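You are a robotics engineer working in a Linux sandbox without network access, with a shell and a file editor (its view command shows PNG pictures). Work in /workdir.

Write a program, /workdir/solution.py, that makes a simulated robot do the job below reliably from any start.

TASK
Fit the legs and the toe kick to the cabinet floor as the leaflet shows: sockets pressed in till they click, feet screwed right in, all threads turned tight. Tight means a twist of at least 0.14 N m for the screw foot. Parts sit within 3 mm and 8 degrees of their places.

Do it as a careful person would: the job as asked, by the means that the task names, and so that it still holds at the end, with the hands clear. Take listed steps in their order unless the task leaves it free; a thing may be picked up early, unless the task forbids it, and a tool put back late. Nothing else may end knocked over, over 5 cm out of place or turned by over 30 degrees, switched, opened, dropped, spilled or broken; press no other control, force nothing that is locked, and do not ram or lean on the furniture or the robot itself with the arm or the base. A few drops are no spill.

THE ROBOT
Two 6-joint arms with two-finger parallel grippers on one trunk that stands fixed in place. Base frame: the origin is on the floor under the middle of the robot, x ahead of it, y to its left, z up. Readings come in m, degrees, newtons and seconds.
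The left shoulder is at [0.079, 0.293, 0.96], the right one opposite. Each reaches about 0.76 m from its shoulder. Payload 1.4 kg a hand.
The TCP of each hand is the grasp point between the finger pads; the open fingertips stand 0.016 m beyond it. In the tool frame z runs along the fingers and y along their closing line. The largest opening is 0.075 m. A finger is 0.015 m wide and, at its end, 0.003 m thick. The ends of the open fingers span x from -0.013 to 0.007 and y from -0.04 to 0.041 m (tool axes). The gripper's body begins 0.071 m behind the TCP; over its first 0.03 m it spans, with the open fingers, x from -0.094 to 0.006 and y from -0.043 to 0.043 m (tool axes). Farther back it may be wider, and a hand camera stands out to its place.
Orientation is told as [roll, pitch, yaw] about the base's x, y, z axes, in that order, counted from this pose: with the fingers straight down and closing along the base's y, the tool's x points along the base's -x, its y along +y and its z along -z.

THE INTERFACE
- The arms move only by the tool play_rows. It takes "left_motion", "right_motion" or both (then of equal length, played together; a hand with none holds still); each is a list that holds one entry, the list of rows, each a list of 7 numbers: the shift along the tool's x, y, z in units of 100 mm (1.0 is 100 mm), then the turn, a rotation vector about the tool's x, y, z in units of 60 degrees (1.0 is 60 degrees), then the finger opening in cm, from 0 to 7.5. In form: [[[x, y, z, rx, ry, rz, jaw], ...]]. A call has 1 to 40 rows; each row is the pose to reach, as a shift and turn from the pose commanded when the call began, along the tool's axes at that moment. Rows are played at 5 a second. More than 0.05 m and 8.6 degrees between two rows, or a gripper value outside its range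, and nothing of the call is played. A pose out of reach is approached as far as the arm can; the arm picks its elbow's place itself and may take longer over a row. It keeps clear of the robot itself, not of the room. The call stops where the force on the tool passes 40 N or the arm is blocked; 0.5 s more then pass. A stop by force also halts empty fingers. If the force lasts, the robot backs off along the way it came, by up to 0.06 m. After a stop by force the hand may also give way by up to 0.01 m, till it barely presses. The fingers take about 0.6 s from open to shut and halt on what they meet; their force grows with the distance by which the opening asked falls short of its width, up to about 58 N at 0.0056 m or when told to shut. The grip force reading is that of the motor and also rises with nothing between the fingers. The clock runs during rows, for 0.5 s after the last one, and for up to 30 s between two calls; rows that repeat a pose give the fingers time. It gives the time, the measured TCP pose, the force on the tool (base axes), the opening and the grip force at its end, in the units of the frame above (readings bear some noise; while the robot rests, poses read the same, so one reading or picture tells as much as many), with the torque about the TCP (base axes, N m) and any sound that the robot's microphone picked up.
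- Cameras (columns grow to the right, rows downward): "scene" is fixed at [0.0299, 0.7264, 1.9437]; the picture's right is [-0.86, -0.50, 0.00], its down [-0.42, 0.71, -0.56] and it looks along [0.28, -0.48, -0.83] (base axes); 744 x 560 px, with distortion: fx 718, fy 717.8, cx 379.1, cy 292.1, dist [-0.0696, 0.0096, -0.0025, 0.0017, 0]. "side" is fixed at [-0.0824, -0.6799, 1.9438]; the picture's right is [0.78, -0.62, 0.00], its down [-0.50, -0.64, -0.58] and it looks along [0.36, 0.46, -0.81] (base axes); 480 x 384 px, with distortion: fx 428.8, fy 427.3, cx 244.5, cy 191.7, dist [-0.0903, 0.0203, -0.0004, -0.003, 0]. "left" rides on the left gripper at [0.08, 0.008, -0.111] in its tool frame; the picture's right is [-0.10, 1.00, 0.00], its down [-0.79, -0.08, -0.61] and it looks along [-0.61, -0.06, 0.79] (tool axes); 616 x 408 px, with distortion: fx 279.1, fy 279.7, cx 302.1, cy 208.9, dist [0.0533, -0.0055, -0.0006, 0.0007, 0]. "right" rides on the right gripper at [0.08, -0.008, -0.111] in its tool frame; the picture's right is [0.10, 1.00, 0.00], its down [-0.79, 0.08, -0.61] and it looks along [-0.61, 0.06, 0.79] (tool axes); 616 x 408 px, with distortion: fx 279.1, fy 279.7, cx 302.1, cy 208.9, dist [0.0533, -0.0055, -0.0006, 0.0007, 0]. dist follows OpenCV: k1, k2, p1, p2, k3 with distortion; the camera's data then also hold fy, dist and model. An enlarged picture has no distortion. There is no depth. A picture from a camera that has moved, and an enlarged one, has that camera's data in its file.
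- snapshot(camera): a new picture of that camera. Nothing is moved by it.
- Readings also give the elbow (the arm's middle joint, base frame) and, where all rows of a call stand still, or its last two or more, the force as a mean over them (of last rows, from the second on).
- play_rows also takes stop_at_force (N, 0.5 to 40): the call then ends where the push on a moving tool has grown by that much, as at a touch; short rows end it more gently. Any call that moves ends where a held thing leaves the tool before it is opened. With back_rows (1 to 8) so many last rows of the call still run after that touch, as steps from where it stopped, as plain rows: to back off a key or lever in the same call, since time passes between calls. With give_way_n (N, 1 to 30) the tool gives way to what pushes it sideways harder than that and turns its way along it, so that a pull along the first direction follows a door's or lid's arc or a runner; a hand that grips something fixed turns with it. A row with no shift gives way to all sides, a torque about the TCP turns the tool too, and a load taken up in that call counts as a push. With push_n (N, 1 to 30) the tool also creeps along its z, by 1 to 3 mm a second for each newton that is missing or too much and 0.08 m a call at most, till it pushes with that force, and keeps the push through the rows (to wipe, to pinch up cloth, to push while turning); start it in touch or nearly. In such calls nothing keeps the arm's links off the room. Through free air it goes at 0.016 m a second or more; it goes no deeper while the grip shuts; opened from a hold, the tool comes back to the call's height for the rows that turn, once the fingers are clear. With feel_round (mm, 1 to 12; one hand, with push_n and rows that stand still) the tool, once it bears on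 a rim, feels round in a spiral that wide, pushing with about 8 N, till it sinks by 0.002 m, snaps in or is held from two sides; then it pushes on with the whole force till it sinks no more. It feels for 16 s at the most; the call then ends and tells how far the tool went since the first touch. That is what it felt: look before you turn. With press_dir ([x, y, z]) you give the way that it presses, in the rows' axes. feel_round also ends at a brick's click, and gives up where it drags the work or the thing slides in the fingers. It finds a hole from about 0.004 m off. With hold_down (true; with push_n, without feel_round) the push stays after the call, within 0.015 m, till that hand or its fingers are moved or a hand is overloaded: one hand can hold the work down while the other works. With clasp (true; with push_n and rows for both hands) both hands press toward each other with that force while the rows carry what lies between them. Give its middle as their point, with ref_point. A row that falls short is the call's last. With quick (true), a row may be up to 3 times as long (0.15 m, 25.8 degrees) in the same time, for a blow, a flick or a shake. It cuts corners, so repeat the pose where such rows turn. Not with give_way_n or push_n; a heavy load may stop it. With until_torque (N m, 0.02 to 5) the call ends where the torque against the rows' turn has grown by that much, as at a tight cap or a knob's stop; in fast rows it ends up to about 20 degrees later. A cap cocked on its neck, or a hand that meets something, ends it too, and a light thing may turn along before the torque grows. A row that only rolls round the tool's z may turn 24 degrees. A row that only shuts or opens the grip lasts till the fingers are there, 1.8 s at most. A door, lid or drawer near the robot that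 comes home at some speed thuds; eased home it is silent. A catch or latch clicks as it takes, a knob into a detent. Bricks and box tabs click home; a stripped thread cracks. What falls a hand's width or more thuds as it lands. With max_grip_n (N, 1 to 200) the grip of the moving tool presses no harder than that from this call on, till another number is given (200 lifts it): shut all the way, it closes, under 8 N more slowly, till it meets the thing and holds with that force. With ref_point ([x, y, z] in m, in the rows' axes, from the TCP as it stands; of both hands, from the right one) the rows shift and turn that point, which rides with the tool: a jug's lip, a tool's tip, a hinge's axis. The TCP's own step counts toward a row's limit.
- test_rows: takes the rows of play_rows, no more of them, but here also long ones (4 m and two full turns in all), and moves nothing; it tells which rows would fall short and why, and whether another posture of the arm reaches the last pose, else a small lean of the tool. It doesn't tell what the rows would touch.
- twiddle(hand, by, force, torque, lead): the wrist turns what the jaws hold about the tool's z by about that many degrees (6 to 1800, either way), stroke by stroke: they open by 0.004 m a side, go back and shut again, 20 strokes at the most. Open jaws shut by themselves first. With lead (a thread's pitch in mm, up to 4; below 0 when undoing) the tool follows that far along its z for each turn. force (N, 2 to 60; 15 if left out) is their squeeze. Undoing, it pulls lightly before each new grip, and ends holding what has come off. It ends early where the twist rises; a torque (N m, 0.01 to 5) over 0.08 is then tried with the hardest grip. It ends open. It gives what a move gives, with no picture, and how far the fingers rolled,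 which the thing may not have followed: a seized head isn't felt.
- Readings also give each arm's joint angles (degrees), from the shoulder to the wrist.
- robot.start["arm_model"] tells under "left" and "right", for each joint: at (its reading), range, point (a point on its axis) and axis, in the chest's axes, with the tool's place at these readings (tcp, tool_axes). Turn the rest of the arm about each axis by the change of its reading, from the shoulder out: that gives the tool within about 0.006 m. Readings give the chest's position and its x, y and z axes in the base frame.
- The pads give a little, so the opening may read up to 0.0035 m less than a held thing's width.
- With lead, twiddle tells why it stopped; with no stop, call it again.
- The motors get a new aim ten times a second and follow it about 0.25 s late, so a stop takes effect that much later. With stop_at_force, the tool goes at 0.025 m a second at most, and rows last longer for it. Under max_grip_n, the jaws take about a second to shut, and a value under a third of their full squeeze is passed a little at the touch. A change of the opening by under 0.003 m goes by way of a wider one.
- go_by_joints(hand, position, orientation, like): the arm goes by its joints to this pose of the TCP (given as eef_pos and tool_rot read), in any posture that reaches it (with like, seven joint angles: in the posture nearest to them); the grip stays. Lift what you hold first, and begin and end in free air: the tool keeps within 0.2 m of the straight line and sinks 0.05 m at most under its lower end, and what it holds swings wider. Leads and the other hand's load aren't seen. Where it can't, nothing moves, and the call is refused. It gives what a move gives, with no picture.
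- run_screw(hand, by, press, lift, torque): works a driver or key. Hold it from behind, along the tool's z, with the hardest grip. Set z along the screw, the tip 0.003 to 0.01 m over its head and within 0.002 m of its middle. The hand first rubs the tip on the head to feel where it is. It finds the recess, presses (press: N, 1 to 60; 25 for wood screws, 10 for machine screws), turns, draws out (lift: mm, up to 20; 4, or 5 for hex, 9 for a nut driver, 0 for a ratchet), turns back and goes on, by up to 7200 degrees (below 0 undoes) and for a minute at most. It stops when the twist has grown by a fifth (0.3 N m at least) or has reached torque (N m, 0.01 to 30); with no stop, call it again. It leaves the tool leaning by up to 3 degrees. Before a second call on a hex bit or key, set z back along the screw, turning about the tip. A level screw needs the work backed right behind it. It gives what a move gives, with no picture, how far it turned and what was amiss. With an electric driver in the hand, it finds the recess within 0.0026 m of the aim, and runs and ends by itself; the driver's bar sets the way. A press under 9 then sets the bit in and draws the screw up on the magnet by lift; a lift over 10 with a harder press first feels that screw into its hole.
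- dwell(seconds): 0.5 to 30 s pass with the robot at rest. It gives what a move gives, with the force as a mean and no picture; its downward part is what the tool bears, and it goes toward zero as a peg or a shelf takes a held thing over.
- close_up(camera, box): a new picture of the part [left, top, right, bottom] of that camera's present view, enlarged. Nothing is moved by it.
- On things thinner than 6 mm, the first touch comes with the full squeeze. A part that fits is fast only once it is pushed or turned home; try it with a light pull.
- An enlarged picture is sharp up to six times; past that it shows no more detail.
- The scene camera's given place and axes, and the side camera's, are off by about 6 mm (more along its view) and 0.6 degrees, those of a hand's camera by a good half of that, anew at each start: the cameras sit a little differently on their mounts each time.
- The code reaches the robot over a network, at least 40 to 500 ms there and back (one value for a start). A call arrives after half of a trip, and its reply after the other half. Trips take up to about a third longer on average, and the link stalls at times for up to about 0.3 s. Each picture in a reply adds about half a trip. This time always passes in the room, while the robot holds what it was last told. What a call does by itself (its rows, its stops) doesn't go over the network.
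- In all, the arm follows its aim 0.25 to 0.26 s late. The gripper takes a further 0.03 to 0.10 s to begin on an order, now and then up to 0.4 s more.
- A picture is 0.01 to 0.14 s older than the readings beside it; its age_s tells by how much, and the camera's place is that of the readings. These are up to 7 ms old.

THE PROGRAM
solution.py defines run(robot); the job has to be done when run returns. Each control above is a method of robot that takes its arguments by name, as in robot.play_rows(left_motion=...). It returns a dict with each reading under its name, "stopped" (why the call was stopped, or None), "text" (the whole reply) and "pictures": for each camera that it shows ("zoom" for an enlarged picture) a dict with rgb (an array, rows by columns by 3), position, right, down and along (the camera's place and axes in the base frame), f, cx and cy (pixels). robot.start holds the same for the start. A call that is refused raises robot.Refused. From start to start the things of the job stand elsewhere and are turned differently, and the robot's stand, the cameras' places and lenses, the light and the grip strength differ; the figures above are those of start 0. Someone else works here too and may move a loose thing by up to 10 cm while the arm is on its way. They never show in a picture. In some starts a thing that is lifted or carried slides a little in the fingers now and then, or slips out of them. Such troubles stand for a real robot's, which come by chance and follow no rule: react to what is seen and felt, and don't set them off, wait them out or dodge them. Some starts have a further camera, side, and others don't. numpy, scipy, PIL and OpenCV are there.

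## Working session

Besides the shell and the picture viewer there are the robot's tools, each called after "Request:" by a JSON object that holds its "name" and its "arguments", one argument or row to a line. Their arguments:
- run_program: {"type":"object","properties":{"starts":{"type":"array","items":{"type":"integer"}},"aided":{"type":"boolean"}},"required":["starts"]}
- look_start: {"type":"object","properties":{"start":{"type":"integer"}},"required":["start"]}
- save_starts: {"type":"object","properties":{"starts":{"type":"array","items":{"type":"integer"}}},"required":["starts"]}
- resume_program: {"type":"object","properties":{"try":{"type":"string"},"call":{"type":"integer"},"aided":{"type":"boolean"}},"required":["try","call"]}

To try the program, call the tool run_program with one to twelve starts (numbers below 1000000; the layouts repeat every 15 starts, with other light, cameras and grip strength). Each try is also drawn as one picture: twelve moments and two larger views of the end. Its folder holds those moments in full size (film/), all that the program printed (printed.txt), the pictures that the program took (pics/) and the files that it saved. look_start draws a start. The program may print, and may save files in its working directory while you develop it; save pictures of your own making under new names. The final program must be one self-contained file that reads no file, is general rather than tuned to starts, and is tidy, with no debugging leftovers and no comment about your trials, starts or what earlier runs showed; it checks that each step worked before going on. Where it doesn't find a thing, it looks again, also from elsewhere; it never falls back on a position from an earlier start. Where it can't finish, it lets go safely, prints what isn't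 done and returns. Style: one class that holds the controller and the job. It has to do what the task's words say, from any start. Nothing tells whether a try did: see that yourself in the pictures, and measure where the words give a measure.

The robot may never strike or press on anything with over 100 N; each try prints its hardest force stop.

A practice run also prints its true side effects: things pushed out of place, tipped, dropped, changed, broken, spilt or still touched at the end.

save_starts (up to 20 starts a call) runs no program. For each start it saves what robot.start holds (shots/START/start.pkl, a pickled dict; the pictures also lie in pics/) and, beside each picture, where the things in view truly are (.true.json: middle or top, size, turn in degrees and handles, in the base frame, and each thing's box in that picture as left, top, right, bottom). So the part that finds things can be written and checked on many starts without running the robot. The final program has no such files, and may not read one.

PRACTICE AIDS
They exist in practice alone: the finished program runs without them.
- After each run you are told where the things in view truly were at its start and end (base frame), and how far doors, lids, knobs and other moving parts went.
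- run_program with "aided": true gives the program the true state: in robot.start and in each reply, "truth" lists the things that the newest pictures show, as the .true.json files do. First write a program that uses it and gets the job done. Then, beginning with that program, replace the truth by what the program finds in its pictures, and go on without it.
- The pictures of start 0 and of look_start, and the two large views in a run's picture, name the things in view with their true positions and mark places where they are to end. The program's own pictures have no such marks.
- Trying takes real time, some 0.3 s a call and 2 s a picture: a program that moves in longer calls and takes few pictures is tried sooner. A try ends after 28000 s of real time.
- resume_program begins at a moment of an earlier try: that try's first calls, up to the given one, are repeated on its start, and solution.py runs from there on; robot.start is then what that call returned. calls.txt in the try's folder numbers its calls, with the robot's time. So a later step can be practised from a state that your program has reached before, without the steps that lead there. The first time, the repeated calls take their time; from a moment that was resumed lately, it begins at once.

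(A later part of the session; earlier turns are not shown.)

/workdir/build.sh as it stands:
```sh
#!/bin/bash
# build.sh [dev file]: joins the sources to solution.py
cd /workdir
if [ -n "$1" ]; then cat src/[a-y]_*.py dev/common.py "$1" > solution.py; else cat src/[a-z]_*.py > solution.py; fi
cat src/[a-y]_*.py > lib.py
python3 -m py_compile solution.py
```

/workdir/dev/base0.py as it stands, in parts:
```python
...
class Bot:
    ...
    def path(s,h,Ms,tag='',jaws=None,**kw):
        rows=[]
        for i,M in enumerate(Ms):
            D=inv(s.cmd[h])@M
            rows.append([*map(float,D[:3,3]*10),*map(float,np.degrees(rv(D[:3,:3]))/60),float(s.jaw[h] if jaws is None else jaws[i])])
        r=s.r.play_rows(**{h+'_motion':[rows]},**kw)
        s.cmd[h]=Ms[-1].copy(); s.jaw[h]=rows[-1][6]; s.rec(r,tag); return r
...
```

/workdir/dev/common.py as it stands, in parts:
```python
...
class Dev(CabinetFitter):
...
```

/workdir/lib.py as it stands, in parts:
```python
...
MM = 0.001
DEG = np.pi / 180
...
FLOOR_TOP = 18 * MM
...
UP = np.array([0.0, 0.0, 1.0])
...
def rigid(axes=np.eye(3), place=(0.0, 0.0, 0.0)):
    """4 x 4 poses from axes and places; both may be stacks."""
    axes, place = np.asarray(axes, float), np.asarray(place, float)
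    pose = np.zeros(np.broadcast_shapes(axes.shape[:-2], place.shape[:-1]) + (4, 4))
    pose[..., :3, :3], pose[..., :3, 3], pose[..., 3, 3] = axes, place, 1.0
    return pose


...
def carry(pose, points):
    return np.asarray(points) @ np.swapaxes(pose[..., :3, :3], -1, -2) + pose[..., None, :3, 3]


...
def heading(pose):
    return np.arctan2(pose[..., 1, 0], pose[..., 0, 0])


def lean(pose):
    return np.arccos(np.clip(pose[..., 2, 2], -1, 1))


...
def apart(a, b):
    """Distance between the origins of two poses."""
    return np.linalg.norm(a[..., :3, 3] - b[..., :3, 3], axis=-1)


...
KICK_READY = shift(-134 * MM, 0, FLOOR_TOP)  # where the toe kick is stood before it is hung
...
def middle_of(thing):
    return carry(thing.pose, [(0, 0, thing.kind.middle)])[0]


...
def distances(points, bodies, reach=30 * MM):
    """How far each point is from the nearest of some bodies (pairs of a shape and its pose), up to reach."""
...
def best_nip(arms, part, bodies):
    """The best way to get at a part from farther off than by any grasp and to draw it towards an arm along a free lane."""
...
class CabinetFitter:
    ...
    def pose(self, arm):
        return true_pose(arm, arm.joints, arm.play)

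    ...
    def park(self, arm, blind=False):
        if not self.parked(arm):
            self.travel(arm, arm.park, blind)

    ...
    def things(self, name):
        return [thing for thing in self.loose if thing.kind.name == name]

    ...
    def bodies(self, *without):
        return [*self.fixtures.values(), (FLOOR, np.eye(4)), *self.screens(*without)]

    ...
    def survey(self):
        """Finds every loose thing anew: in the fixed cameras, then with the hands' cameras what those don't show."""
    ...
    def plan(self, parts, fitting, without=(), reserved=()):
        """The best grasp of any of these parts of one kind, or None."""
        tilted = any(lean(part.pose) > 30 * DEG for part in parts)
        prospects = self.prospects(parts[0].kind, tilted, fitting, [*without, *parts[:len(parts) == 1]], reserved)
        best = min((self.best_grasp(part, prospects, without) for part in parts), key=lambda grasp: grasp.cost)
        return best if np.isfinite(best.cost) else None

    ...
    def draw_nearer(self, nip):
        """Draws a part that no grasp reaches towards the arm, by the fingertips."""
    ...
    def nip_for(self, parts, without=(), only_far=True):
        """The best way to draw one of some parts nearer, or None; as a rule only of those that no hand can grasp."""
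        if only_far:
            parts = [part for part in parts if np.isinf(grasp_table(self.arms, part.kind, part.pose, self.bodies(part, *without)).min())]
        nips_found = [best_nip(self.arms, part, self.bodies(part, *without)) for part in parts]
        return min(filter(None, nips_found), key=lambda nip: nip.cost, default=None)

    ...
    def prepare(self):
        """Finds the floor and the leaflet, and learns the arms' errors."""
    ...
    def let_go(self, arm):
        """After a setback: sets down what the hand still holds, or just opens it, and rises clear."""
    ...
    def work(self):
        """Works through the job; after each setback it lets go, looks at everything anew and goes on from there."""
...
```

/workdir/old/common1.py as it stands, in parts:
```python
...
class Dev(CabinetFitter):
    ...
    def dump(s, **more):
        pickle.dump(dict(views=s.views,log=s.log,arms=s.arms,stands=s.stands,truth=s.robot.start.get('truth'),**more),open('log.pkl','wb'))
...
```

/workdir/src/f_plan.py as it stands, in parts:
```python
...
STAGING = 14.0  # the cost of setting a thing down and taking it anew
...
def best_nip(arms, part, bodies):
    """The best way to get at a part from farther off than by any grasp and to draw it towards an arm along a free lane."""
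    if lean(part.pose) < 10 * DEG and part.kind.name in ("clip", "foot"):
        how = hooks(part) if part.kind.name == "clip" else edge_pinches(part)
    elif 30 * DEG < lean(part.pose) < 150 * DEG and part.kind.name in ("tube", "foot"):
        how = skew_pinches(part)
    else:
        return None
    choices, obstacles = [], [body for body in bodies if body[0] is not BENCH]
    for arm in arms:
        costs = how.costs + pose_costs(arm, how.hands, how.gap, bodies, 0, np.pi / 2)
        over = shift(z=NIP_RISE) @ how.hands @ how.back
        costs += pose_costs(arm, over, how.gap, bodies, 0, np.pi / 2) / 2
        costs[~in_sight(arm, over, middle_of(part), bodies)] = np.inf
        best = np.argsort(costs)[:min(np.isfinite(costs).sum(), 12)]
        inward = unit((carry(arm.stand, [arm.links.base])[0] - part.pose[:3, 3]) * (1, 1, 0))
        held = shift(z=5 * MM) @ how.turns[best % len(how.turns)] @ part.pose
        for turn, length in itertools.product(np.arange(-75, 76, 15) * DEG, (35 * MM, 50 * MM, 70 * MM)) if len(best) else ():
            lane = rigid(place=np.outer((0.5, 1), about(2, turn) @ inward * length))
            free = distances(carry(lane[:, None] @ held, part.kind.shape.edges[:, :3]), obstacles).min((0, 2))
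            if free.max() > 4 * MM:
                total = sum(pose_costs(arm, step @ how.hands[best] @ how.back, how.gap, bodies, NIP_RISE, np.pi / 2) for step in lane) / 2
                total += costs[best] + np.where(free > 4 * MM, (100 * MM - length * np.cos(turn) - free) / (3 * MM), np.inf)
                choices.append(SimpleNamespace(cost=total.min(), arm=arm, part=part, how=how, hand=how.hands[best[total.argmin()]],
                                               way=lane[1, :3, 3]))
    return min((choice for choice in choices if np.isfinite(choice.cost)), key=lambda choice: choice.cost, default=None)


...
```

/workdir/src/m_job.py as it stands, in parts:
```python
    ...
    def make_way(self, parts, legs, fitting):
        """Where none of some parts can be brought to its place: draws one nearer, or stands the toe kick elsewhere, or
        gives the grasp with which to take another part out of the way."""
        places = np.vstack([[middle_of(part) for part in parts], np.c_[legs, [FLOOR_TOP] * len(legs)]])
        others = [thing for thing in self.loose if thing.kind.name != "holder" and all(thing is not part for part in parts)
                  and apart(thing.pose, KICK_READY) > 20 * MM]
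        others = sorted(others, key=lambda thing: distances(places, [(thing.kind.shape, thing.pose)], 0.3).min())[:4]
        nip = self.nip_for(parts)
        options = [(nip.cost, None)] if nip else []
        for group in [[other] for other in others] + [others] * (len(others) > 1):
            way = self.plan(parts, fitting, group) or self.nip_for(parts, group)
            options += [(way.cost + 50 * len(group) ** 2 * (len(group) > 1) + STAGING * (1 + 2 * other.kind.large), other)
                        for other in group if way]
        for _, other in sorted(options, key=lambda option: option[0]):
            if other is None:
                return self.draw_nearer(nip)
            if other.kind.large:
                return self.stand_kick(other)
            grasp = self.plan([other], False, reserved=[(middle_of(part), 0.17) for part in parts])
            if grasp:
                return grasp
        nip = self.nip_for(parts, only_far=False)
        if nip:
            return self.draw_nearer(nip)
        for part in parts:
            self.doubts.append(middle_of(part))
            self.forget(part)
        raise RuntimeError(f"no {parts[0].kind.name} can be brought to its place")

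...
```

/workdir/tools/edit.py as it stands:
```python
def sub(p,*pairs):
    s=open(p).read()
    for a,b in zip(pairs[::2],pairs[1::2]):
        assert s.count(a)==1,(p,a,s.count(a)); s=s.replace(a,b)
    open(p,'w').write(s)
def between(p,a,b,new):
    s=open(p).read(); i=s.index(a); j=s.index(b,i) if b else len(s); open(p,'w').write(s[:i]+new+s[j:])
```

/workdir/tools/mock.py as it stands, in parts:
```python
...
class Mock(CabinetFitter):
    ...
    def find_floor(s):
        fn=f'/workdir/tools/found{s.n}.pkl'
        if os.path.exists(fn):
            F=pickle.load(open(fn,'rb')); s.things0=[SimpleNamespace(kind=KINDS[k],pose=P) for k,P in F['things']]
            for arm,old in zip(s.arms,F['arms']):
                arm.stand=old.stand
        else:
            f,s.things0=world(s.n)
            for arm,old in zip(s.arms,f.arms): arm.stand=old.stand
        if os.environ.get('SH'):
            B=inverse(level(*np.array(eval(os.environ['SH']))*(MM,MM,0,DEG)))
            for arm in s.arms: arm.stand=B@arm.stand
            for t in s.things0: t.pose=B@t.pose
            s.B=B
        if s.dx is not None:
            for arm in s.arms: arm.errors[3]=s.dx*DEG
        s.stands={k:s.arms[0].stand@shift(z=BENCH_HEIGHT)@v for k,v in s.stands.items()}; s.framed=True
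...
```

```bash
cd /workdir && export OMP_NUM_THREADS=1 OPENBLAS_NUM_THREADS=1 && ./build.sh && (timeout 500 python3 tools/mock.py 0,1,4,3,13 own > /tmp/m1.txt 2>&1 &  timeout 500 python3 tools/mock.py 8,9,6,11,12 own > /tmp/m2.txt 2>&1; wait); sleep 5; cat /tmp/m1.txt /tmp/m2.txt | sed -E 's/ (leg[0-9]|screw[LR] [0-9]+) p[0-9]+//g' | cut -c1-700; ls dev
```

```text
The legs and the toe kick are fitted.
== 0 sim 1123 cpu 32 calls 426 pics 107 Ltube(54,167)p11 down(15,315)t90 Lsocket(-129,454)p10 Rsocket(-119,-237)p5 Rsocket(-121,-341)p0 Lsocket(-113,243)p0 Ltube(-113,333)p20 Ltube(202,258)p40 Ltube(-31,453)p20 Ltube(15,315)p40 Rclip(119,-439)p0 NIPRclip(326,-350)p50 way(-70,7) c9 Rclip(257,-342)p40 Rfoot(-125,-447)p15 Rfoot(182,-249)p40 Rfoot(-14,-429)p0 Rfoot(-25,-244)p15 Rtoe kick(195,1)p42 Ltoe kick(-134,0)p0
The legs and the toe kick are fitted.
== 1 sim 1023 cpu 25 calls 386 pics 96 Lsocket(-113,253)p0 Rsocket(-120,-239)p5 Rsocket(-130,-334)p5 Lsocket(-121,339)p5 Ltube(-17,444)p20 Ltube(134,233)p40 Ltube(176,293)p20 Ltube(-70,437)p20 Rclip(218,-366)p10 Rclip(303,-435)p50 Rfoot(33,-436)p0 Rfoot(206,-269)p25 Rfoot(-49,-434)p0 Rfoot(-8,-233)p5 Rtoe kick(229,2)p33 Ltoe kick(-134,-0)p0
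The legs and the toe kick are fitted.
== 4 sim 1133 cpu 28 calls 449 pics 107 Rsocket(-93,-445)p10 Lsocket(-141,237)p25 Lsocket(-142,336)p0 Rsocket(-136,-248)p0 Ltube(30,213)p25 Ltube(-51,486)p20 Ltube(-57,431)p35 Ltube(218,233)p50 down(-0,-0)t0 Rtube(-0,-0)p20 Rclip(23,-445)p0 NIPRclip(257,-222)p50 way(-70,-1) c9 Rtoe kick(185,-0)p43 Rclip(187,-223)p30 Rfoot(-146,-332)p20 Rfoot(190,-304)p40 Rfoot(126,-457)p30 Rfoot(-93,-326)p52 Ltoe kick(-134,0)p10
The legs and the toe kick are fitted.
== 3 sim 1159 cpu 49 calls 433 pics 111 Rsocket(-94,-228)p0 Lsocket(-143,270)p0 Lsocket(-9,431)p0 Rsocket(-98,-309)p0 Ltube(118,441)p20 Ltube(265,162)p40 Ltube(176,270)p19 down(-75,-0)t90 Rtube(-75,-0)p50 NIPLtube(298,208)p35 way(-43,56) c22 skew20 Ltube(258,271)p29 down(30,270)t90 Ltube(30,270)p45 Rclip(188,-279)p15 Rclip(213,-381)p20 Rfoot(70,-436)p5 Rfoot(-153,-433)p35 Rfoot(1,-246)p0 Rfoot(91,-237)p15 Rtoe kick(185,-0)p32 Ltoe kick(-134,0)p0
The legs and the toe kick are fitted.
== 13 sim 1096 cpu 36 calls 425 pics 108 Ltube(26,162)p11 down(0,315)t90 Lsocket(-31,460)p0 Rsocket(-111,-363)p0 Rsocket(-109,-257)p0 Lsocket(-151,255)p5 Ltube(116,410)p20 Ltube(155,241)p35 Ltube(263,320)p30 Rtube(0,315)p50 Rclip(243,-218)p25 down(30,-285)t0 Rclip(30,-285)p0 Rtoe kick(185,-0)p28 Rclip(247,-51)p35 down(30,-285)t0 Rclip(30,-285)p0 Rfoot(-9,-454)p5 Rfoot(256,-324)p30 Rfoot(-85,-452)p0 Lfoot(257,48)p40 Ltoe kick(-134,-0)p0
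The legs and the toe kick are fitted.
== 8 sim 1188 cpu 49 calls 462 pics 118 Lsocket(-136,344)p5 Rsocket(-133,-379)p15 Rsocket(-134,-272)p0 Lsocket(-128,252)p0 Ltube(37,437)p20 Ltube(-144,432)p35 Ltube(-27,453)p20 Ltube(218,261)p40 NIPRclip(255,-288)p40 way(-55,43) c13 Rclip(199,-245)p35 Ltoe kick(187,-2)p38 NIPRclip(261,-103)p50 way(-43,-55) c19 Rclip(218,-158)p45 down(0,-0)t0 Lclip(0,-0)p0 Rfoot(-13,-437)p25 Rfoot(124,-432)p15 Rfoot(-13,-331)p35 Rfoot(149,-309)p21 down(-0,-285)t60 Lfoot(-0,-285)p55 Rtoe kick(-134,0)p5
The legs and the toe kick are fitted.
== 9 sim 1151 cpu 29 calls 439 pics 110 Rsocket(-163,-222)p5 Lsocket(-102,241)p15 Lsocket(-39,461)p0 Rsocket(-133,-349)p0 Ltube(119,426)p20 Rtube(-2,260)p40 Ltube(-123,334)p20 Ltube(-171,397)p30 Rclip(-59,-436)p0 Rtoe kick(201,-38)p31 NIPRclip(275,-173)p45 way(-66,-24) c8 Rclip(210,-197)p40 Rfoot(44,-447)p10 Rfoot(-78,-246)p35 Rfoot(185,-307)p30 NIPRfoot(318,-419)p75 way(-68,18) c12 Rfoot(250,-401)p45 Ltoe kick(-134,0)p5
The legs and the toe kick are fitted.
== 6 sim 1070 cpu 35 calls 400 pics 100 Rsocket(-135,-349)p0 Lsocket(-129,252)p5 Lsocket(-130,402)p5 Rsocket(-137,-434)p0 Ltube(-59,497)p20 Ltube(70,253)p20 Ltube(266,194)p30 Ltube(153,461)p30 down(-0,0)t90 Rtube(-0,0)p50 Rclip(153,-231)p5 Rclip(279,-383)p40 Rfoot(88,-454)p10 Rfoot(261,-220)p40 Rfoot(176,-335)p10 Ltoe kick(185,-0)p22 Lfoot(260,-24)p40 Rtoe kick(-134,0)p0
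The legs and the toe kick are fitted.
== 11 sim 1121 cpu 47 calls 434 pics 114 Lsocket(-106,399)p0 Rsocket(-124,-236)p0 Rsocket(-129,-326)p0 Lsocket(-124,244)p0 Ltube(48,459)p20 Ltube(185,267)p35 Ltube(-107,317)p20 Ltube(259,233)p30 Rclip(209,-443)p25 Rfoot(188,-301)p15 down(30,-285)t0 NIPRclip(271,-86)p55 way(-16,-68) c45 HIT nip -1 NIPRclip(255,-154)p40 way(-39,-58) c20 Rclip(216,-212)p20 Rfoot(30,-285)p5 Rfoot(-69,-463)p30 Rfoot(-184,-443)p5 Rfoot(322,-352)p45 Rtoe kick(184,3)p32 Ltoe kick(-134,-0)p0
The legs and the toe kick are fitted.
== 12 sim 1107 cpu 21 calls 450 pics 107 Rsocket(-113,-229)p10 Rsocket(-108,288)p30 Rsocket(-134,-342)p0 Lsocket(-116,379)p0 Ltube(80,454)p35 Ltube(-106,468)p20 Ltube(188,248)p45 Ltube(238,332)p55 down(-150,285)t0 Rtube(-150,285)p20 Rclip(146,-423)p40 Rclip(156,-323)p50 Rfoot(-80,-437)p20 Rfoot(-26,-239)p35 Rfoot(64,-234)p10 NIPRfoot(241,-394)p76 way(-70,3) c14 Rfoot(171,-391)p41 Rtoe kick(208,-73)p46 Rtoe kick(-134,-0)p0
base0.py
common.py
e1.py
e2.py
e3.py
e4.py
e5.py
e6.py
e7.py
e8.py
e9.py
e_screw.py
full.py
half.py
```

```bash
cd /workdir && diff -r old/src_025 src | grep -c '^[<>]'; for r in runs/0{19,21,22,23,25}_start*; do n=${r##*start}; l=$((n%15)); if [ $l = 11 ] || [ $l = 3 ] || [ $l = 12 ]; then echo "$l $r: $(grep -a GRASP $r/log.txt | awk '{printf "%s ", ($4=="nip"? "NIP"$6 : substr($4,1,1) $5)}')"; fi; done | sort -n | cut -c1-330
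```

```text
88
3 runs/019_start48: rsocket lsocket lsocket rsocket ltube ltube ltube rtube ltube ltube rclip rclip rfoot rfoot rfoot rfoot ltoe ltoe 
3 runs/022_start63: rsocket lsocket lsocket rsocket ltube ltube ltube rtube ltube ltube ltube rclip rclip rfoot rfoot rfoot rfoot ltoe ltoe 
3 runs/025_start888888: rsocket lsocket lsocket rsocket ltube ltube ltube rtube ltube ltube rclip rclip rfoot rfoot rfoot rfoot ltoe ltoe 
11 runs/019_start56: rsocket lsocket lsocket rsocket ltube ltube ltube ltube rclip NIPclip NIPclip NIPclip NIPclip NIPclip 
11 runs/021_start71: rsocket lsocket lsocket rsocket ltube ltube ltube ltube ltube rclip rtoe rclip rclip rfoot rfoot rfoot rfoot 
11 runs/022_start86: lsocket rsocket rsocket lsocket ltube ltube ltube ltube rclip rtoe rclip rclip rfoot rfoot rfoot rfoot ltoe 
11 runs/023_start101: rsocket lsocket rsocket rsocket lsocket ltube ltube ltube ltube rclip rtoe rclip rclip rclip rfoot rfoot rfoot rfoot 
11 runs/025_start1001: rsocket lsocket lsocket rsocket ltube ltube ltube ltube rclip rtoe rclip rclip rfoot rfoot rfoot rfoot ltoe 
12 runs/019_start57: rsocket rsocket rsocket lsocket ltube ltube ltube ltube rtube rclip rclip rfoot rfoot rfoot rfoot rfoot rtoe rtoe 
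12 runs/021_start72: rsocket rsocket rsocket lsocket lsocket ltube rtube ltube ltube ltube ltube rtube rclip rclip lclip rfoot rfoot rfoot rfoot rfoot rtoe rtoe 
12 runs/022_start87: rsocket rsocket rsocket lsocket ltube ltube ltube ltube rtube rclip rclip lclip rfoot rfoot rfoot rfoot rfoot rtoe rtoe 
12 runs/023_start102: rsocket rsocket rsocket lsocket ltube ltube ltube ltube rtube rclip rclip rfoot rfoot rfoot rfoot rfoot rtoe rtoe 
12 runs/025_start5007: rsocket rsocket rsocket lsocket ltube ltube ltube ltube rtube rclip rclip lclip rfoot rfoot rfoot rfoot rfoot rtoe rtoe 
```

```bash
cd /workdir && export OMP_NUM_THREADS=1 OPENBLAS_NUM_THREADS=1 && python3 - <<'E'
import sys; sys.path.insert(0,'tools')
from edit import sub
sub('src/m_job.py', "STAGING * (1 + 2 * other.kind.large)", "STAGING * (1 + other.kind.large)")
E
./build.sh && (timeout 400 python3 tools/mock.py 11,4,13,0 own > /tmp/m1.txt 2>&1 &  timeout 400 python3 tools/mock.py 8,9,6 own > /tmp/m2.txt 2>&1; wait); sleep 3; cat /tmp/m1.txt /tmp/m2.txt | sed -E 's/ (leg[0-9]|screw[LR] [0-9]+) p[0-9]+//g; s/[LR]socket[^ ]* //g' | cut -c1-600; grep -n "def heading" -A3 src/a_geometry.py; cat src/k_survey.py | sed -n 60,175p
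```

```text
The legs and the toe kick are fitted.
== 11 sim 1121 cpu 46 calls 434 pics 114 Ltube(48,459)p20 Ltube(185,267)p35 Ltube(-107,317)p20 Ltube(259,233)p30 Rclip(209,-443)p25 Rfoot(188,-301)p15 down(30,-285)t0 NIPRclip(271,-86)p55 way(-16,-68) c45 HIT nip -1 NIPRclip(255,-154)p40 way(-39,-58) c20 Rclip(216,-212)p20 Rfoot(30,-285)p5 Rfoot(-69,-463)p30 Rfoot(-184,-443)p5 Rfoot(322,-352)p45 Rtoe kick(184,3)p32 Ltoe kick(-134,-0)p0
The legs and the toe kick are fitted.
== 4 sim 1133 cpu 28 calls 449 pics 107 Ltube(30,213)p25 Ltube(-51,486)p20 Ltube(-57,431)p35 Ltube(218,233)p50 down(-0,-0)t0 Rtube(-0,-0)p20 Rclip(23,-445)p0 NIPRclip(257,-222)p50 way(-70,-1) c9 Rtoe kick(185,-0)p43 Rclip(187,-223)p30 Rfoot(-146,-332)p20 Rfoot(190,-304)p40 Rfoot(126,-457)p30 Rfoot(-93,-326)p52 Ltoe kick(-134,0)p10
The legs and the toe kick are fitted.
== 13 sim 1096 cpu 38 calls 425 pics 108 Ltube(26,162)p11 down(0,315)t90 Ltube(116,410)p20 Ltube(155,241)p35 Ltube(263,320)p30 Rtube(0,315)p50 Rclip(243,-218)p25 down(30,-285)t0 Rclip(30,-285)p0 Rtoe kick(185,-0)p28 Rclip(247,-51)p35 down(30,-285)t0 Rclip(30,-285)p0 Rfoot(-9,-454)p5 Rfoot(256,-324)p30 Rfoot(-85,-452)p0 Lfoot(257,48)p40 Ltoe kick(-134,-0)p0
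The legs and the toe kick are fitted.
== 0 sim 1123 cpu 30 calls 426 pics 107 Ltube(54,167)p11 down(15,315)t90 Ltube(-113,333)p20 Ltube(202,258)p40 Ltube(-31,453)p20 Ltube(15,315)p40 Rclip(119,-439)p0 NIPRclip(326,-350)p50 way(-70,7) c9 Rclip(257,-342)p40 Rfoot(-125,-447)p15 Rfoot(182,-249)p40 Rfoot(-14,-429)p0 Rfoot(-25,-244)p15 Rtoe kick(195,1)p42 Ltoe kick(-134,0)p0
The legs and the toe kick are fitted.
== 8 sim 1188 cpu 50 calls 462 pics 118 Ltube(37,437)p20 Ltube(-144,432)p35 Ltube(-27,453)p20 Ltube(218,261)p40 NIPRclip(255,-288)p40 way(-55,43) c13 Rclip(199,-245)p35 Ltoe kick(187,-2)p38 NIPRclip(261,-103)p50 way(-43,-55) c19 Rclip(218,-158)p45 down(0,-0)t0 Lclip(0,-0)p0 Rfoot(-13,-437)p25 Rfoot(124,-432)p15 Rfoot(-13,-331)p35 Rfoot(149,-309)p21 down(-0,-285)t60 Lfoot(-0,-285)p55 Rtoe kick(-134,0)p5
The legs and the toe kick are fitted.
== 9 sim 1151 cpu 29 calls 439 pics 110 Ltube(119,426)p20 Rtube(-2,260)p40 Ltube(-123,334)p20 Ltube(-171,397)p30 Rclip(-59,-436)p0 Rtoe kick(201,-38)p31 NIPRclip(275,-173)p45 way(-66,-24) c8 Rclip(210,-197)p40 Rfoot(44,-447)p10 Rfoot(-78,-246)p35 Rfoot(185,-307)p30 NIPRfoot(318,-419)p75 way(-68,18) c12 Rfoot(250,-401)p45 Ltoe kick(-134,0)p5
The legs and the toe kick are fitted.
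== 6 sim 1070 cpu 36 calls 400 pics 100 Ltube(-59,497)p20 Ltube(70,253)p20 Ltube(266,194)p30 Ltube(153,461)p30 down(-0,0)t90 Rtube(-0,0)p50 Rclip(153,-231)p5 Rclip(279,-383)p40 Rfoot(88,-454)p10 Rfoot(261,-220)p40 Rfoot(176,-335)p10 Ltoe kick(185,-0)p22 Lfoot(260,-24)p40 Rtoe kick(-134,0)p0
93:def heading(pose):
94-    return np.arctan2(pose[..., 1, 0], pose[..., 0, 0])
95-
96-
        self.fixtures = {name: (shape, back @ pose) for name, (shape, pose) in self.fixtures.items()}
        for arm in self.arms:
            arm.stand = back @ arm.stand
        for thing in self.loose:
            thing.pose = thing.pose if self.on_floor(thing) else back @ thing.pose

    def refit(self, views, thing, sideways):
        """The fit of a resting thing near where it is thought to be, or None if too little of that place shows."""
        spread = resting_spread(thing.pose, sideways, 2 * MM, (1.5 if thing.kind.large else 5) * DEG,
                                20 * DEG * (thing.kind.name == "tube"))
        fit = fit_shape(views, thing.kind.shape, thing.pose, spread, [*self.grounds()[:1], *self.screens(thing)])
        return fit if fit and shows_enough(fit, thing.kind, 0.6) else None

    def rating(self, views, thing):
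        """How well the cameras that should see a thing do show it; the better where two of them agree."""
        scores = {}
        for view in views:
            fit = self.refit([view], thing, 2.5 * MM)
            if fit:
                scores[view.name] = max(scores.get(view.name, 0), fit.score)
        return np.mean(list(scores.values())) + 0.07 * (len(scores) - 1) if scores else 0.0

    def wanted(self, thing):
        """Whether a thing that seems to be seen is one that is missing."""
        middle = middle_of(thing)
        doubted = sum(np.linalg.norm(middle - place) < 15 * MM for place in self.doubts) > 1
        return self.missing(thing.kind.name) > 0 and not doubted and not overlaps(thing.kind, middle[None], self.known())[0]

    def accept(self, fits, score):
        for fit in sorted(fits, key=lambda one: -one.score):
            if fit.score > score and self.wanted(fit):
                self.loose.append(SimpleNamespace(kind=fit.kind, pose=fit.pose))

    def spot_things(self, views):
        """Looks in the views for what is missing: the large things first, then upright parts, then fallen ones.

        Gives the fits that remain in doubt.
        """
        fits = []
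        for names, tilts, least, score in ((LARGE_THINGS, slice(1), FOUND, HINT), (LEG_PARTS, slice(1), HINT, SURE),
                                           (LEG_PARTS, slice(1, None), HINT, CERTAIN)):
            for view, name in itertools.product(views, names):
                if self.missing(name) and KINDS[name].tilts[tilts]:
                    for fit in search_view(view, KINDS[name], KINDS[name].tilts[tilts], BENCH_AREA, self.grounds(),
                                           self.known(), 3 + 2 * self.missing(name)):
                        if fit.score > least and self.wanted(fit):
                            fit.score = self.rating(views, fit) if len(views) > 1 else fit.score
                            fits.append(fit)
                            self.accept([fit] * (name in LEG_PARTS), CERTAIN + 0.04)
            self.accept(fits, score)
        return sorted(filter(self.wanted, fits), key=lambda fit: -fit.score)

    def look_over(self, place):
        """A picture of a place on the bench from above, by the hand that gets there best; None if neither does."""
        choices = []
        for arm in self.arms:
            base = carry(arm.stand, [arm.links.base])[0]
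            turn, pitch, height = np.array(list(itertools.product((0, -25, 25), range(-10, 46, 5), (0.19, 0.22, 0.25)))).T
            poses = tool_pose(height[:, None] * UP, np.arctan2(*(place - base[:2])[::-1]) + turn * DEG, pitch * DEG)
            cameras = poses @ arm.mount
            sights = cameras[:, :3, :3] @ (0, -0.3, 1)
            poses[:, :2, 3] += place - (cameras[:, :3, 3] - sights * cameras[:, 2:3, 3] / sights[:, 2:])[:, :2]
            costs = pose_costs(arm, poses, OPEN, self.bodies() + [(BENCH, shift(z=0.1))], 0) + np.abs(pitch) / 10 - height * 15
            choices.append((costs.min(), arm, poses[costs.argmin()]))
        cost, arm, pose = min(choices, key=lambda choice: choice[0])
        if np.isinf(cost):
            return None
        self.travel(arm, joints_for(arm, pose)[0], blind=True)
        return self.photo(arm.name)

    def survey(self):
        """Finds every loose thing anew: in the fixed cameras, then with the hands' cameras what those don't show."""
        for arm in self.arms:
            self.park(arm, blind=True)
            self.renew_order(arm)
        self.follow_floor()
        views = [self.photo(name, carry(shift(y=y), TILE), 0) for y in (0.0, 0.34, -0.34) for name in self.stands]
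        lost = [thing for thing in self.loose if self.rating(views, thing) < (FOUND if thing.kind.large else LIKELY)]
        for thing in lost:
            self.forget(thing)
        self.check_open_legs(views)
        hints, looks = self.spot_things(views), []
        for hint, place in [*((hint, middle_of(hint)[:2]) for hint in lost + hints), *((None, place) for place in LOOKOUTS)]:
            needed = self.wanted(hint) if hint else any(map(self.missing, LARGE_THINGS + LEG_PARTS))
            if needed and all(np.linalg.norm(np.subtract(place, other)) > 60 * MM for other in looks):
                looks.append(place)
                close = list(filter(None, [self.look_over(np.array(place))]))
                self.check_open_legs(close)
                hints += self.spot_things(close)
        self.accept(hints, LIKELY)
        self.accept([hint for hint in hints if hint.kind.large], FOUND)
        for kick in self.things("toe kick"):
            self.see_standing(kick)
            self.fixtures.setdefault("stand", (STAND_SHAPE, level(*kick.pose[:2, 3], STAND_TOP, heading(kick.pose))))

    def check_open_legs(self, views):
        """Finds a tube, clip or foot that has come to rest on its leg although it wasn't seen home."""
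        for name in [name for name in LEG_PARTS if self.open_legs(name)][:1]:
            kind = KINDS[name]
            for leg in self.open_legs(name) * (name != "socket"):
                yaws = YAWS if name == "clip" else YAWS[:1]
                spread = np.r_[np.array([1.5, 1.5, 3]) * MM, np.array([1, 1, 4]) * DEG]
                fits = [fit_shape(views, kind.shape, level(*LEGS[leg], kind.seat, yaw), spread, self.screens(), 1) for yaw in yaws]
                fit = best_of(fits)
                if fit and fit.score > LIKELY and self.missing(name):
                    self.note_on_leg(SimpleNamespace(kind=kind, pose=fit.pose), leg, 2.5 * MM)

    def note_on_leg(self, part, leg, slack):
        """Counts a part that was seen on its leg as fitted if it is low enough and turned right, else as loose."""
        kind = part.kind
        turned = kind.name == "clip" and abs(heading(part.pose)) > CLIP_SLACK
        if turned or (part.pose[2, 3] > kind.seat + slack and kind.name != "foot"):
            self.loose.append(part)
        else:
            self.fitted[kind.name, leg] = part
            part.pose = level(*part.pose[:2, 3], kind.seat, heading(part.pose))
```

```bash
cd /workdir && export OMP_NUM_THREADS=1 OPENBLAS_NUM_THREADS=1 && cat > /tmp/dbg.py <<'E'
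import sys; sys.path.insert(0,'/workdir/tools')
from mock import *
class M(Mock):
    def make_way(s,parts,legs,fitting):
        places = np.vstack([[middle_of(part) for part in parts], np.c_[legs, [FLOOR_TOP] * len(legs)]])
        others = [thing for thing in s.loose if thing.kind.name != "holder" and all(thing is not part for part in parts) and apart(thing.pose, KICK_READY) > 20 * MM]
        others = sorted(others, key=lambda thing: distances(places, [(thing.kind.shape, thing.pose)], 0.3).min())[:4]
        n=s.nip_for(parts); print('direct nip', n and n.cost)
        for o in others:
            p=s.plan(parts,fitting,[o]); n=s.nip_for(parts,[o]); print(o.kind.name,(middle_of(o)*1000).round(), p and round(float(p.cost),1), n and round(n.cost,1))
        if s.n==11: raise SystemExit
        return super().make_way(parts,legs,fitting)
for n in (11,8): 
    m=M(n,None,0.29)
    try: m.work()
    except SystemExit: pass
    print([a.errors[3]/DEG for a in m.arms])
E
timeout 300 python3 /tmp/dbg.py; for r in 021_start71 022_start86 023_start101 025_start1001; do grep -a -E "CALIB|GRASP right (clip|toe)" runs/$r/log.txt | cut -c1-130; done
```

```text
direct nip None
toe kick [184.   3.  56.] 33.9 None
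foot [ 188. -301.   30.] None 44.6
foot [ 322. -352.   31.] None None
foot [-184. -443.   32.] None None
[np.float64(0.0), np.float64(0.0)]
direct nip 12.528506901303041
foot [ 149. -309.   26.] None 3.6
toe kick [187.  -2.  56.] None 10.9
foot [ 124. -432.   31.] None 12.5
foot [ -13. -331.   38.] None 12.5
direct nip None
toe kick [187.  -2.  56.] None 18.7
foot [ 149. -309.   26.] None None
foot [ -13. -437.   33.] None None
foot [ -13. -331.   38.] None None
direct nip 18.7151105059789
foot [ 149. -309.   26.] None 18.1
foot [ -13. -437.   33.] None 18.7
foot [ -13. -331.   38.] None 18.7
foot [ 124. -432.   31.] None 18.7
The legs and the toe kick are fitted.
[np.float64(0.0), np.float64(0.0)]
#27 42.2 CALIB left 7 zeros [ 0.07 -0.08  0.13  1.06  0.99 -1.5 ] offset [ 4.61  2.75 -0.7 ] stand [-1.5  1.5 -0.4  0.3 -0.   0.3]
#42 71.8 CALIB right 6 zeros [-0.14  0.33  0.21  1.58 -3.61 -1.29] offset [ 6.63 -3.93 -1.24] stand [ 1.4  2.  -0.3 -0.6 -0.7 -0.6
#298 493.8 GRASP right clip [ 210. -445.   15.] pitch 25 joints [-27.  73.  45.  54. -21. 108.]
#323 534.7 GRASP right toe kick [184.   3.  56.] pitch 36 joints [ 25.  61.  48.  46. -26. -63.]
#347 578.5 GRASP right clip [271. -85.  12.] pitch 40 joints [19. 68. 55. 15.  0. -1.]
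#366 604.7 GRASP right clip [  35. -285.   35.] pitch 10 joints [  1.  31. 109.  28.   3.   2.]
#26 32.9 CALIB left 7 zeros [ 0.15 -0.04  0.07  1.02  1.06 -1.31] offset [ 4.27  2.54 -0.61] stand [-5.5 -4.7  0.1  0.4  0.   0.6]
#41 57.9 CALIB right 6 zeros [-0.06  0.12  0.15  1.72 -3.71 -1.01] offset [ 7.19 -4.45 -1.4 ] stand [ 1.6 -4.2 -0.  -0.7 -0.6 -0.3
#213 323.0 GRASP right clip [ 212. -445.   16.] pitch 25 joints [-27.  74.  44.  54. -21. 107.]
#238 360.5 GRASP right toe kick [184.   3.  56.] pitch 32 joints [ 27.  60.  50.  44. -20. -63.]
#262 397.1 GRASP right clip [273. -85.  13.] pitch 40 joints [19. 68. 55. 15.  0. -2.]
#279 418.5 GRASP right clip [  35. -287.   36.] pitch 5 joints [  0.  37. 102.  34.   3.   1.]
#27 38.3 CALIB left 7 zeros [ 0.09  0.12  0.13  1.11  1.11 -0.93] offset [ 4.37  2.38 -0.9 ] stand [-10.3  -0.7  -0.4   0.2  -0.3 
#44 65.8 CALIB right 7 zeros [-0.16  0.21  0.1   1.68 -3.41 -1.17] offset [ 6.82 -3.76 -1.39] stand [-8.3  0.5 -0.5 -0.6 -0.5 -0.7
#243 376.2 GRASP right clip [ 210. -446.   14.] pitch 25 joints [-27.  73.  45.  54. -21. 108.]
#269 417.0 GRASP right toe kick [184.   3.  56.] pitch 32 joints [ 27.  60.  50.  44. -20. -63.]
#291 453.8 GRASP right clip [272. -84.  13.] pitch 40 joints [19. 68. 55. 15.  0. -2.]
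#308 476.2 GRASP right clip [ 141. -422.   14.] pitch 6 joints [-15.  67.  50.  56.   3.   0.]
#333 511.5 GRASP right clip [ 142. -421.   14.] pitch 6 joints [-15.  67.  50.  56.   3.   0.]
#25 42.4 CALIB left 7 zeros [ 0.19 -0.28  0.14  1.07  1.05 -1.45] offset [ 4.48  2.49 -0.59] stand [-6.2 -9.7  0.3  0.5  0.1  0.8]
#41 73.8 CALIB right 6 zeros [-0.01  0.16  0.19  1.61 -3.57 -0.58] offset [ 6.68 -4.74 -1.29] stand [ 2.8 -8.7  0.6 -0.7 -0.5 -0.1
#241 531.0 GRASP right clip [ 212. -445.   15.] pitch 25 joints [-27.  74.  44.  54. -21. 107.]
#267 578.3 GRASP right toe kick [184.   3.  56.] pitch 36 joints [ 25.  61.  49.  45. -26. -64.]
#288 619.9 GRASP right clip [272. -84.  12.] pitch 40 joints [19. 68. 54. 15.  1. -2.]
#307 647.6 GRASP right clip [  34. -286.   36.] pitch 5 joints [  1.  36. 102.  34.   3.   1.]
```

```bash
cd /workdir && export OMP_NUM_THREADS=1 OPENBLAS_NUM_THREADS=1 && python3 - <<'E'
import sys; sys.path.insert(0,'tools')
from edit import sub
sub('src/f_plan.py', """                choices.append(SimpleNamespace(cost=total.min(), arm=arm, part=part, how=how, hand=how.hands[best[total.argmin()]],
                                               way=lane[1, :3, 3]))""", """                choices.append(SimpleNamespace(cost=total.min() + STAGING, arm=arm, part=part, how=how, way=lane[1, :3, 3],
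                                               hand=how.hands[best[total.argmin()]]))""")
sub('tools/mock.py', "                arm.stand=old.stand\n        else:", "                arm.stand=old.stand\n                if s.dx is None: arm.errors=old.errors.copy()\n        else:")
E
cat tools/refound.py; ./build.sh && (timeout 500 python3 tools/mock.py 11,4,13,0,1,3,12 own > /tmp/m1.txt 2>&1 &  timeout 500 python3 tools/mock.py 8,9,6,2,5,10,14 own > /tmp/m2.txt 2>&1; wait); sleep 3; cat /tmp/m1.txt /tmp/m2.txt | grep -v "are fitted" | sed -E 's/ (leg[0-9]|screw[LR] [0-9]+) p[0-9]+//g; s/[LR]socket[^ ]* //g' | cut -c1-600
```

```text
import sys,glob; sys.path.insert(0,'/workdir')
from solution import *
done={}
for r in sorted(glob.glob('/workdir/runs/02[1235]_*'))[::-1]:
    n=int(r.split('start')[1])%15
    if n in done: continue
    try: st=[s for k,s in unpickled(r+'/states.pkl') if s['loose']][0]
    except Exception as e: continue
    if len(st['loose'])==17:
        done[n]=r
        pickle.dump(dict(things=[(t.kind.name,t.pose) for t in st['loose']],arms=[SimpleNamespace(stand=a.stand,errors=a.errors) for a in st['arms']],leaflet=st['fixtures']['leaflet'][1]),open(f'/workdir/tools/found{n}.pkl','wb'))
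for n in sorted(done):
    F=pickle.load(open(f'/workdir/tools/found{n}.pkl','rb'))
    sh=[carry(a.stand,[(0.079,y,0.96)])[0] for a,y in zip(F['arms'],(.293,-.293))]
    s=''
    for name in LEG_PARTS:
        s+=' '+name[0].upper()+':'
        for k,P in F['things']:
            if k==name:
                m=carry(P,[KINDS[k].middle*UP])[0]; d=min(np.linalg.norm((m-x)[:2]) for x in sh)
                s+=' %d,%d/%d%s'%(m[0]*1000,m[1]*1000,d*1000,'*'*int(lean(P)>0.5))
    print(n,'J4 %.1f %.1f'%tuple(a.errors[3]/DEG for a in F['arms']),s)
== 11 sim 1047 cpu 28 calls 400 pics 100 Ltube(48,459)p20 Ltube(185,267)p35 Ltube(-107,317)p20 Ltube(259,233)p30 Rclip(209,-443)p25 Rtoe kick(184,3)p32 Rclip(271,-86)p40 down(30,-285)t0 Rclip(30,-285)p0 Rfoot(-69,-463)p5 Rfoot(188,-301)p30 Rfoot(-184,-443)p5 Rfoot(322,-352)p45 Ltoe kick(-134,-0)p0
== 4 sim 1133 cpu 26 calls 449 pics 107 Ltube(30,213)p25 Ltube(-51,486)p20 Ltube(-57,431)p35 Ltube(218,233)p50 down(-0,-0)t0 Rtube(-0,-0)p20 Rclip(23,-445)p0 NIPRclip(257,-222)p50 way(-70,-1) c23 Rtoe kick(185,-0)p43 Rclip(187,-223)p30 Rfoot(-146,-332)p20 Rfoot(190,-304)p40 Rfoot(126,-457)p30 Rfoot(-93,-326)p52 Ltoe kick(-134,0)p10
== 13 sim 1096 cpu 35 calls 425 pics 108 Ltube(26,162)p11 down(0,315)t90 Ltube(116,410)p20 Ltube(155,241)p35 Ltube(263,320)p30 Rtube(0,315)p50 Rclip(243,-218)p25 down(30,-285)t0 Rclip(30,-285)p0 Rtoe kick(185,-0)p28 Rclip(247,-51)p35 down(30,-285)t0 Rclip(30,-285)p0 Rfoot(-9,-454)p5 Rfoot(256,-324)p30 Rfoot(-85,-452)p0 Lfoot(257,48)p40 Ltoe kick(-134,-0)p0
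== 0 sim 1114 cpu 32 calls 427 pics 107 Ltube(54,167)p11 down(15,315)t90 Ltube(-113,333)p20 Ltube(202,258)p40 Ltube(-31,453)p20 Ltube(15,315)p40 Rclip(119,-439)p0 NIPRclip(326,-350)p50 way(-70,7) c23 Rclip(257,-342)p40 Rfoot(-125,-447)p15 Rfoot(182,-249)p40 Rfoot(-14,-429)p0 Rfoot(-25,-244)p15 Rtoe kick(195,1)p42 Ltoe kick(-134,0)p0
== 1 sim 1023 cpu 23 calls 386 pics 96 Ltube(-17,444)p20 Ltube(134,233)p40 Ltube(176,293)p20 Ltube(-70,437)p20 Rclip(218,-366)p10 Rclip(303,-435)p50 Rfoot(33,-436)p0 Rfoot(206,-269)p25 Rfoot(-49,-434)p0 Rfoot(-8,-233)p5 Rtoe kick(229,2)p33 Ltoe kick(-134,-0)p0
== 3 sim 1146 cpu 45 calls 432 pics 111 Ltube(118,441)p20 Ltube(265,162)p40 Ltube(176,270)p19 down(-75,-0)t90 Rtube(-75,-0)p50 NIPLtube(298,208)p35 way(-43,56) c36 skew20 Ltube(258,271)p29 down(30,270)t90 Ltube(30,270)p45 Rclip(188,-279)p15 Rclip(213,-381)p20 Rfoot(70,-436)p5 Rfoot(-153,-433)p35 Rfoot(1,-246)p0 Rfoot(91,-237)p15 Rtoe kick(185,-0)p32 Ltoe kick(-134,0)p0
== 12 sim 1107 cpu 18 calls 450 pics 107 Ltube(80,454)p35 Ltube(-106,468)p20 Ltube(188,248)p45 Ltube(238,332)p55 down(-150,285)t0 Rtube(-150,285)p20 Rclip(146,-423)p40 Rclip(156,-323)p50 Rfoot(-80,-437)p20 Rfoot(-26,-239)p35 Rfoot(64,-234)p10 NIPRfoot(241,-394)p76 way(-70,3) c28 Rfoot(171,-391)p41 Rtoe kick(208,-73)p46 Rtoe kick(-134,-0)p0
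== 8 sim 1188 cpu 47 calls 462 pics 118 Ltube(37,437)p20 Ltube(-144,432)p35 Ltube(-27,453)p20 Ltube(218,261)p40 NIPRclip(255,-288)p40 way(-55,43) c27 Rclip(199,-245)p35 Ltoe kick(187,-2)p38 NIPRclip(261,-103)p50 way(-43,-55) c33 Rclip(218,-158)p45 down(0,-0)t0 Lclip(0,-0)p0 Rfoot(-13,-437)p25 Rfoot(124,-432)p15 Rfoot(-13,-331)p35 Rfoot(149,-309)p21 down(-0,-285)t60 Lfoot(-0,-285)p55 Rtoe kick(-134,0)p5
== 9 sim 1137 cpu 30 calls 440 pics 110 Ltube(119,426)p20 Rtube(-2,260)p40 Ltube(-123,334)p20 Ltube(-171,397)p30 Rclip(-59,-436)p0 Rtoe kick(201,-38)p31 NIPRclip(275,-173)p45 way(-66,-24) c22 Rclip(210,-197)p40 Rfoot(44,-447)p10 Rfoot(-78,-246)p35 Rfoot(185,-307)p30 NIPRfoot(318,-419)p75 way(-68,18) c26 Rfoot(250,-401)p45 Ltoe kick(-134,0)p5
== 6 sim 1070 cpu 35 calls 400 pics 100 Ltube(-59,497)p20 Ltube(70,253)p20 Ltube(266,194)p30 Ltube(153,461)p30 down(-0,0)t90 Rtube(-0,0)p50 Rclip(153,-231)p5 Rclip(279,-383)p40 Rfoot(88,-454)p10 Rfoot(261,-220)p40 Rfoot(176,-335)p10 Ltoe kick(185,-0)p22 Lfoot(260,-24)p40 Rtoe kick(-134,0)p0
== 2 sim 1048 cpu 21 calls 397 pics 96 Ltube(-145,327)p20 Ltube(131,469)p20 Ltube(284,284)p40 Rtoe kick(217,-15)p26 Ltube(254,206)p50 Rclip(-96,-439)p0 Rclip(211,-284)p20 Rfoot(42,-438)p0 Rfoot(186,-391)p20 Rfoot(-72,-266)p0 Rfoot(73,-354)p0 Ltoe kick(-134,0)p5
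== 5 sim 1013 cpu 23 calls 387 pics 96 Ltube(-25,469)p20 Ltube(243,266)p40 Ltube(177,239)p20 Ltube(-106,467)p25 Rclip(136,-317)p5 Rclip(271,-339)p35 Rfoot(-20,-445)p5 Rfoot(-153,-440)p25 Rfoot(62,-252)p0 Rfoot(-28,-251)p5 Rtoe kick(214,-45)p25 Ltoe kick(-134,-0)p0
== 10 sim 1051 cpu 27 calls 400 pics 100 Ltube(118,437)p20 Ltube(143,218)p25 Ltube(203,223)p20 Ltube(3,440)p20 Rclip(173,-275)p0 Rclip(269,-177)p25 down(0,0)t0 Rclip(0,0)p5 Rfoot(35,-442)p0 Rfoot(192,-422)p31 Rfoot(-152,-446)p5 Rfoot(318,-298)p35 Rtoe kick(190,-16)p26 Rtoe kick(-134,0)p0
== 14 sim 1067 cpu 19 calls 415 pics 100 Ltube(60,466)p20 Ltube(-22,458)p20 Ltube(-129,472)p20 Ltube(269,282)p55 Rclip(193,-432)p35 Rclip(239,-317)p35 Rfoot(-76,-442)p15 Rfoot(239,-192)p40 Rfoot(14,-446)p0 Rfoot(285,-423)p55 down(-150,285)t0 Lfoot(-150,285)p0 Ltoe kick(201,72)p39 Ltoe kick(-134,-0)p0
```

```bash
cd /workdir && cat > dev/e_skew.py <<'E'
_skew = skew_pinches
WANT = [40, 45]
def skew_pinches(part):
    how = _skew(part); s = np.abs(heading(how.turns)) / DEG; p = 180 - lean(how.hands) / DEG
    how.costs = how.costs - (s / 15) ** 2 + ((s - WANT[0]) / 2) ** 2 + ((p - WANT[1]) / 4) ** 2
    return how
def run(robot):
    pickle.dump(robot.start, open('start.pkl', 'wb'))
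    s = Dev(robot); s.prepare(); s.survey()
    order = [(30, 45), (50, 40), (40, 55)]
    k = int(abs(robot.start['pictures']['scene']['position'][0]) * 1e4) % 3
    for n in range(3):
        WANT[:] = order[(n + k) % 3]
        parts = [t for t in s.loose if t.kind.name in ('tube', 'foot') and lean(t.pose) > 30 * DEG]
        nips = [x for x in (best_nip(s.arms, p, s.bodies(p)) for p in parts) if x]
        if not nips: print('no nip', len(parts)); continue
        nip = min(nips, key=lambda x: x.cost); P = nip.part.pose.copy(); m = middle_of(nip.part)
        i = np.abs(nip.how.hands - nip.hand).sum((1, 2)).argmin(); T = nip.how.turns[i]
        want = rigid(place=nip.way) @ T @ P; wm = carry(want, [nip.part.kind.middle * UP])[0]
        try: s.draw_nearer(nip)
        except RuntimeError as e: print('trouble', e); s.let_go(nip.arm)
        s.survey()
        t = min(s.things(nip.part.kind.name), key=lambda t: np.linalg.norm(middle_of(t) - wm))
        hd = lambda Q: np.arctan2(Q[1, 2], Q[0, 2]) / DEG
        print('NIP', nip.arm.name, nip.part.kind.name, 'skew %.0f pitch %.0f cost %.0f' % (heading(T) / DEG, 180 - lean(nip.hand) / DEG, nip.cost), 'from', (m * 1000).round(), '%.0f' % hd(P),
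              'want', (wm * 1000).round(), '%.0f' % hd(want), 'got', (middle_of(t) * 1000).round(), '%.0f lean %.0f' % (hd(t.pose), lean(t.pose) / DEG), 'found', len(s.loose))
    for arm in s.arms: s.park(arm)
E
./build.sh dev/e_skew.py
```

```text
(no output)
```

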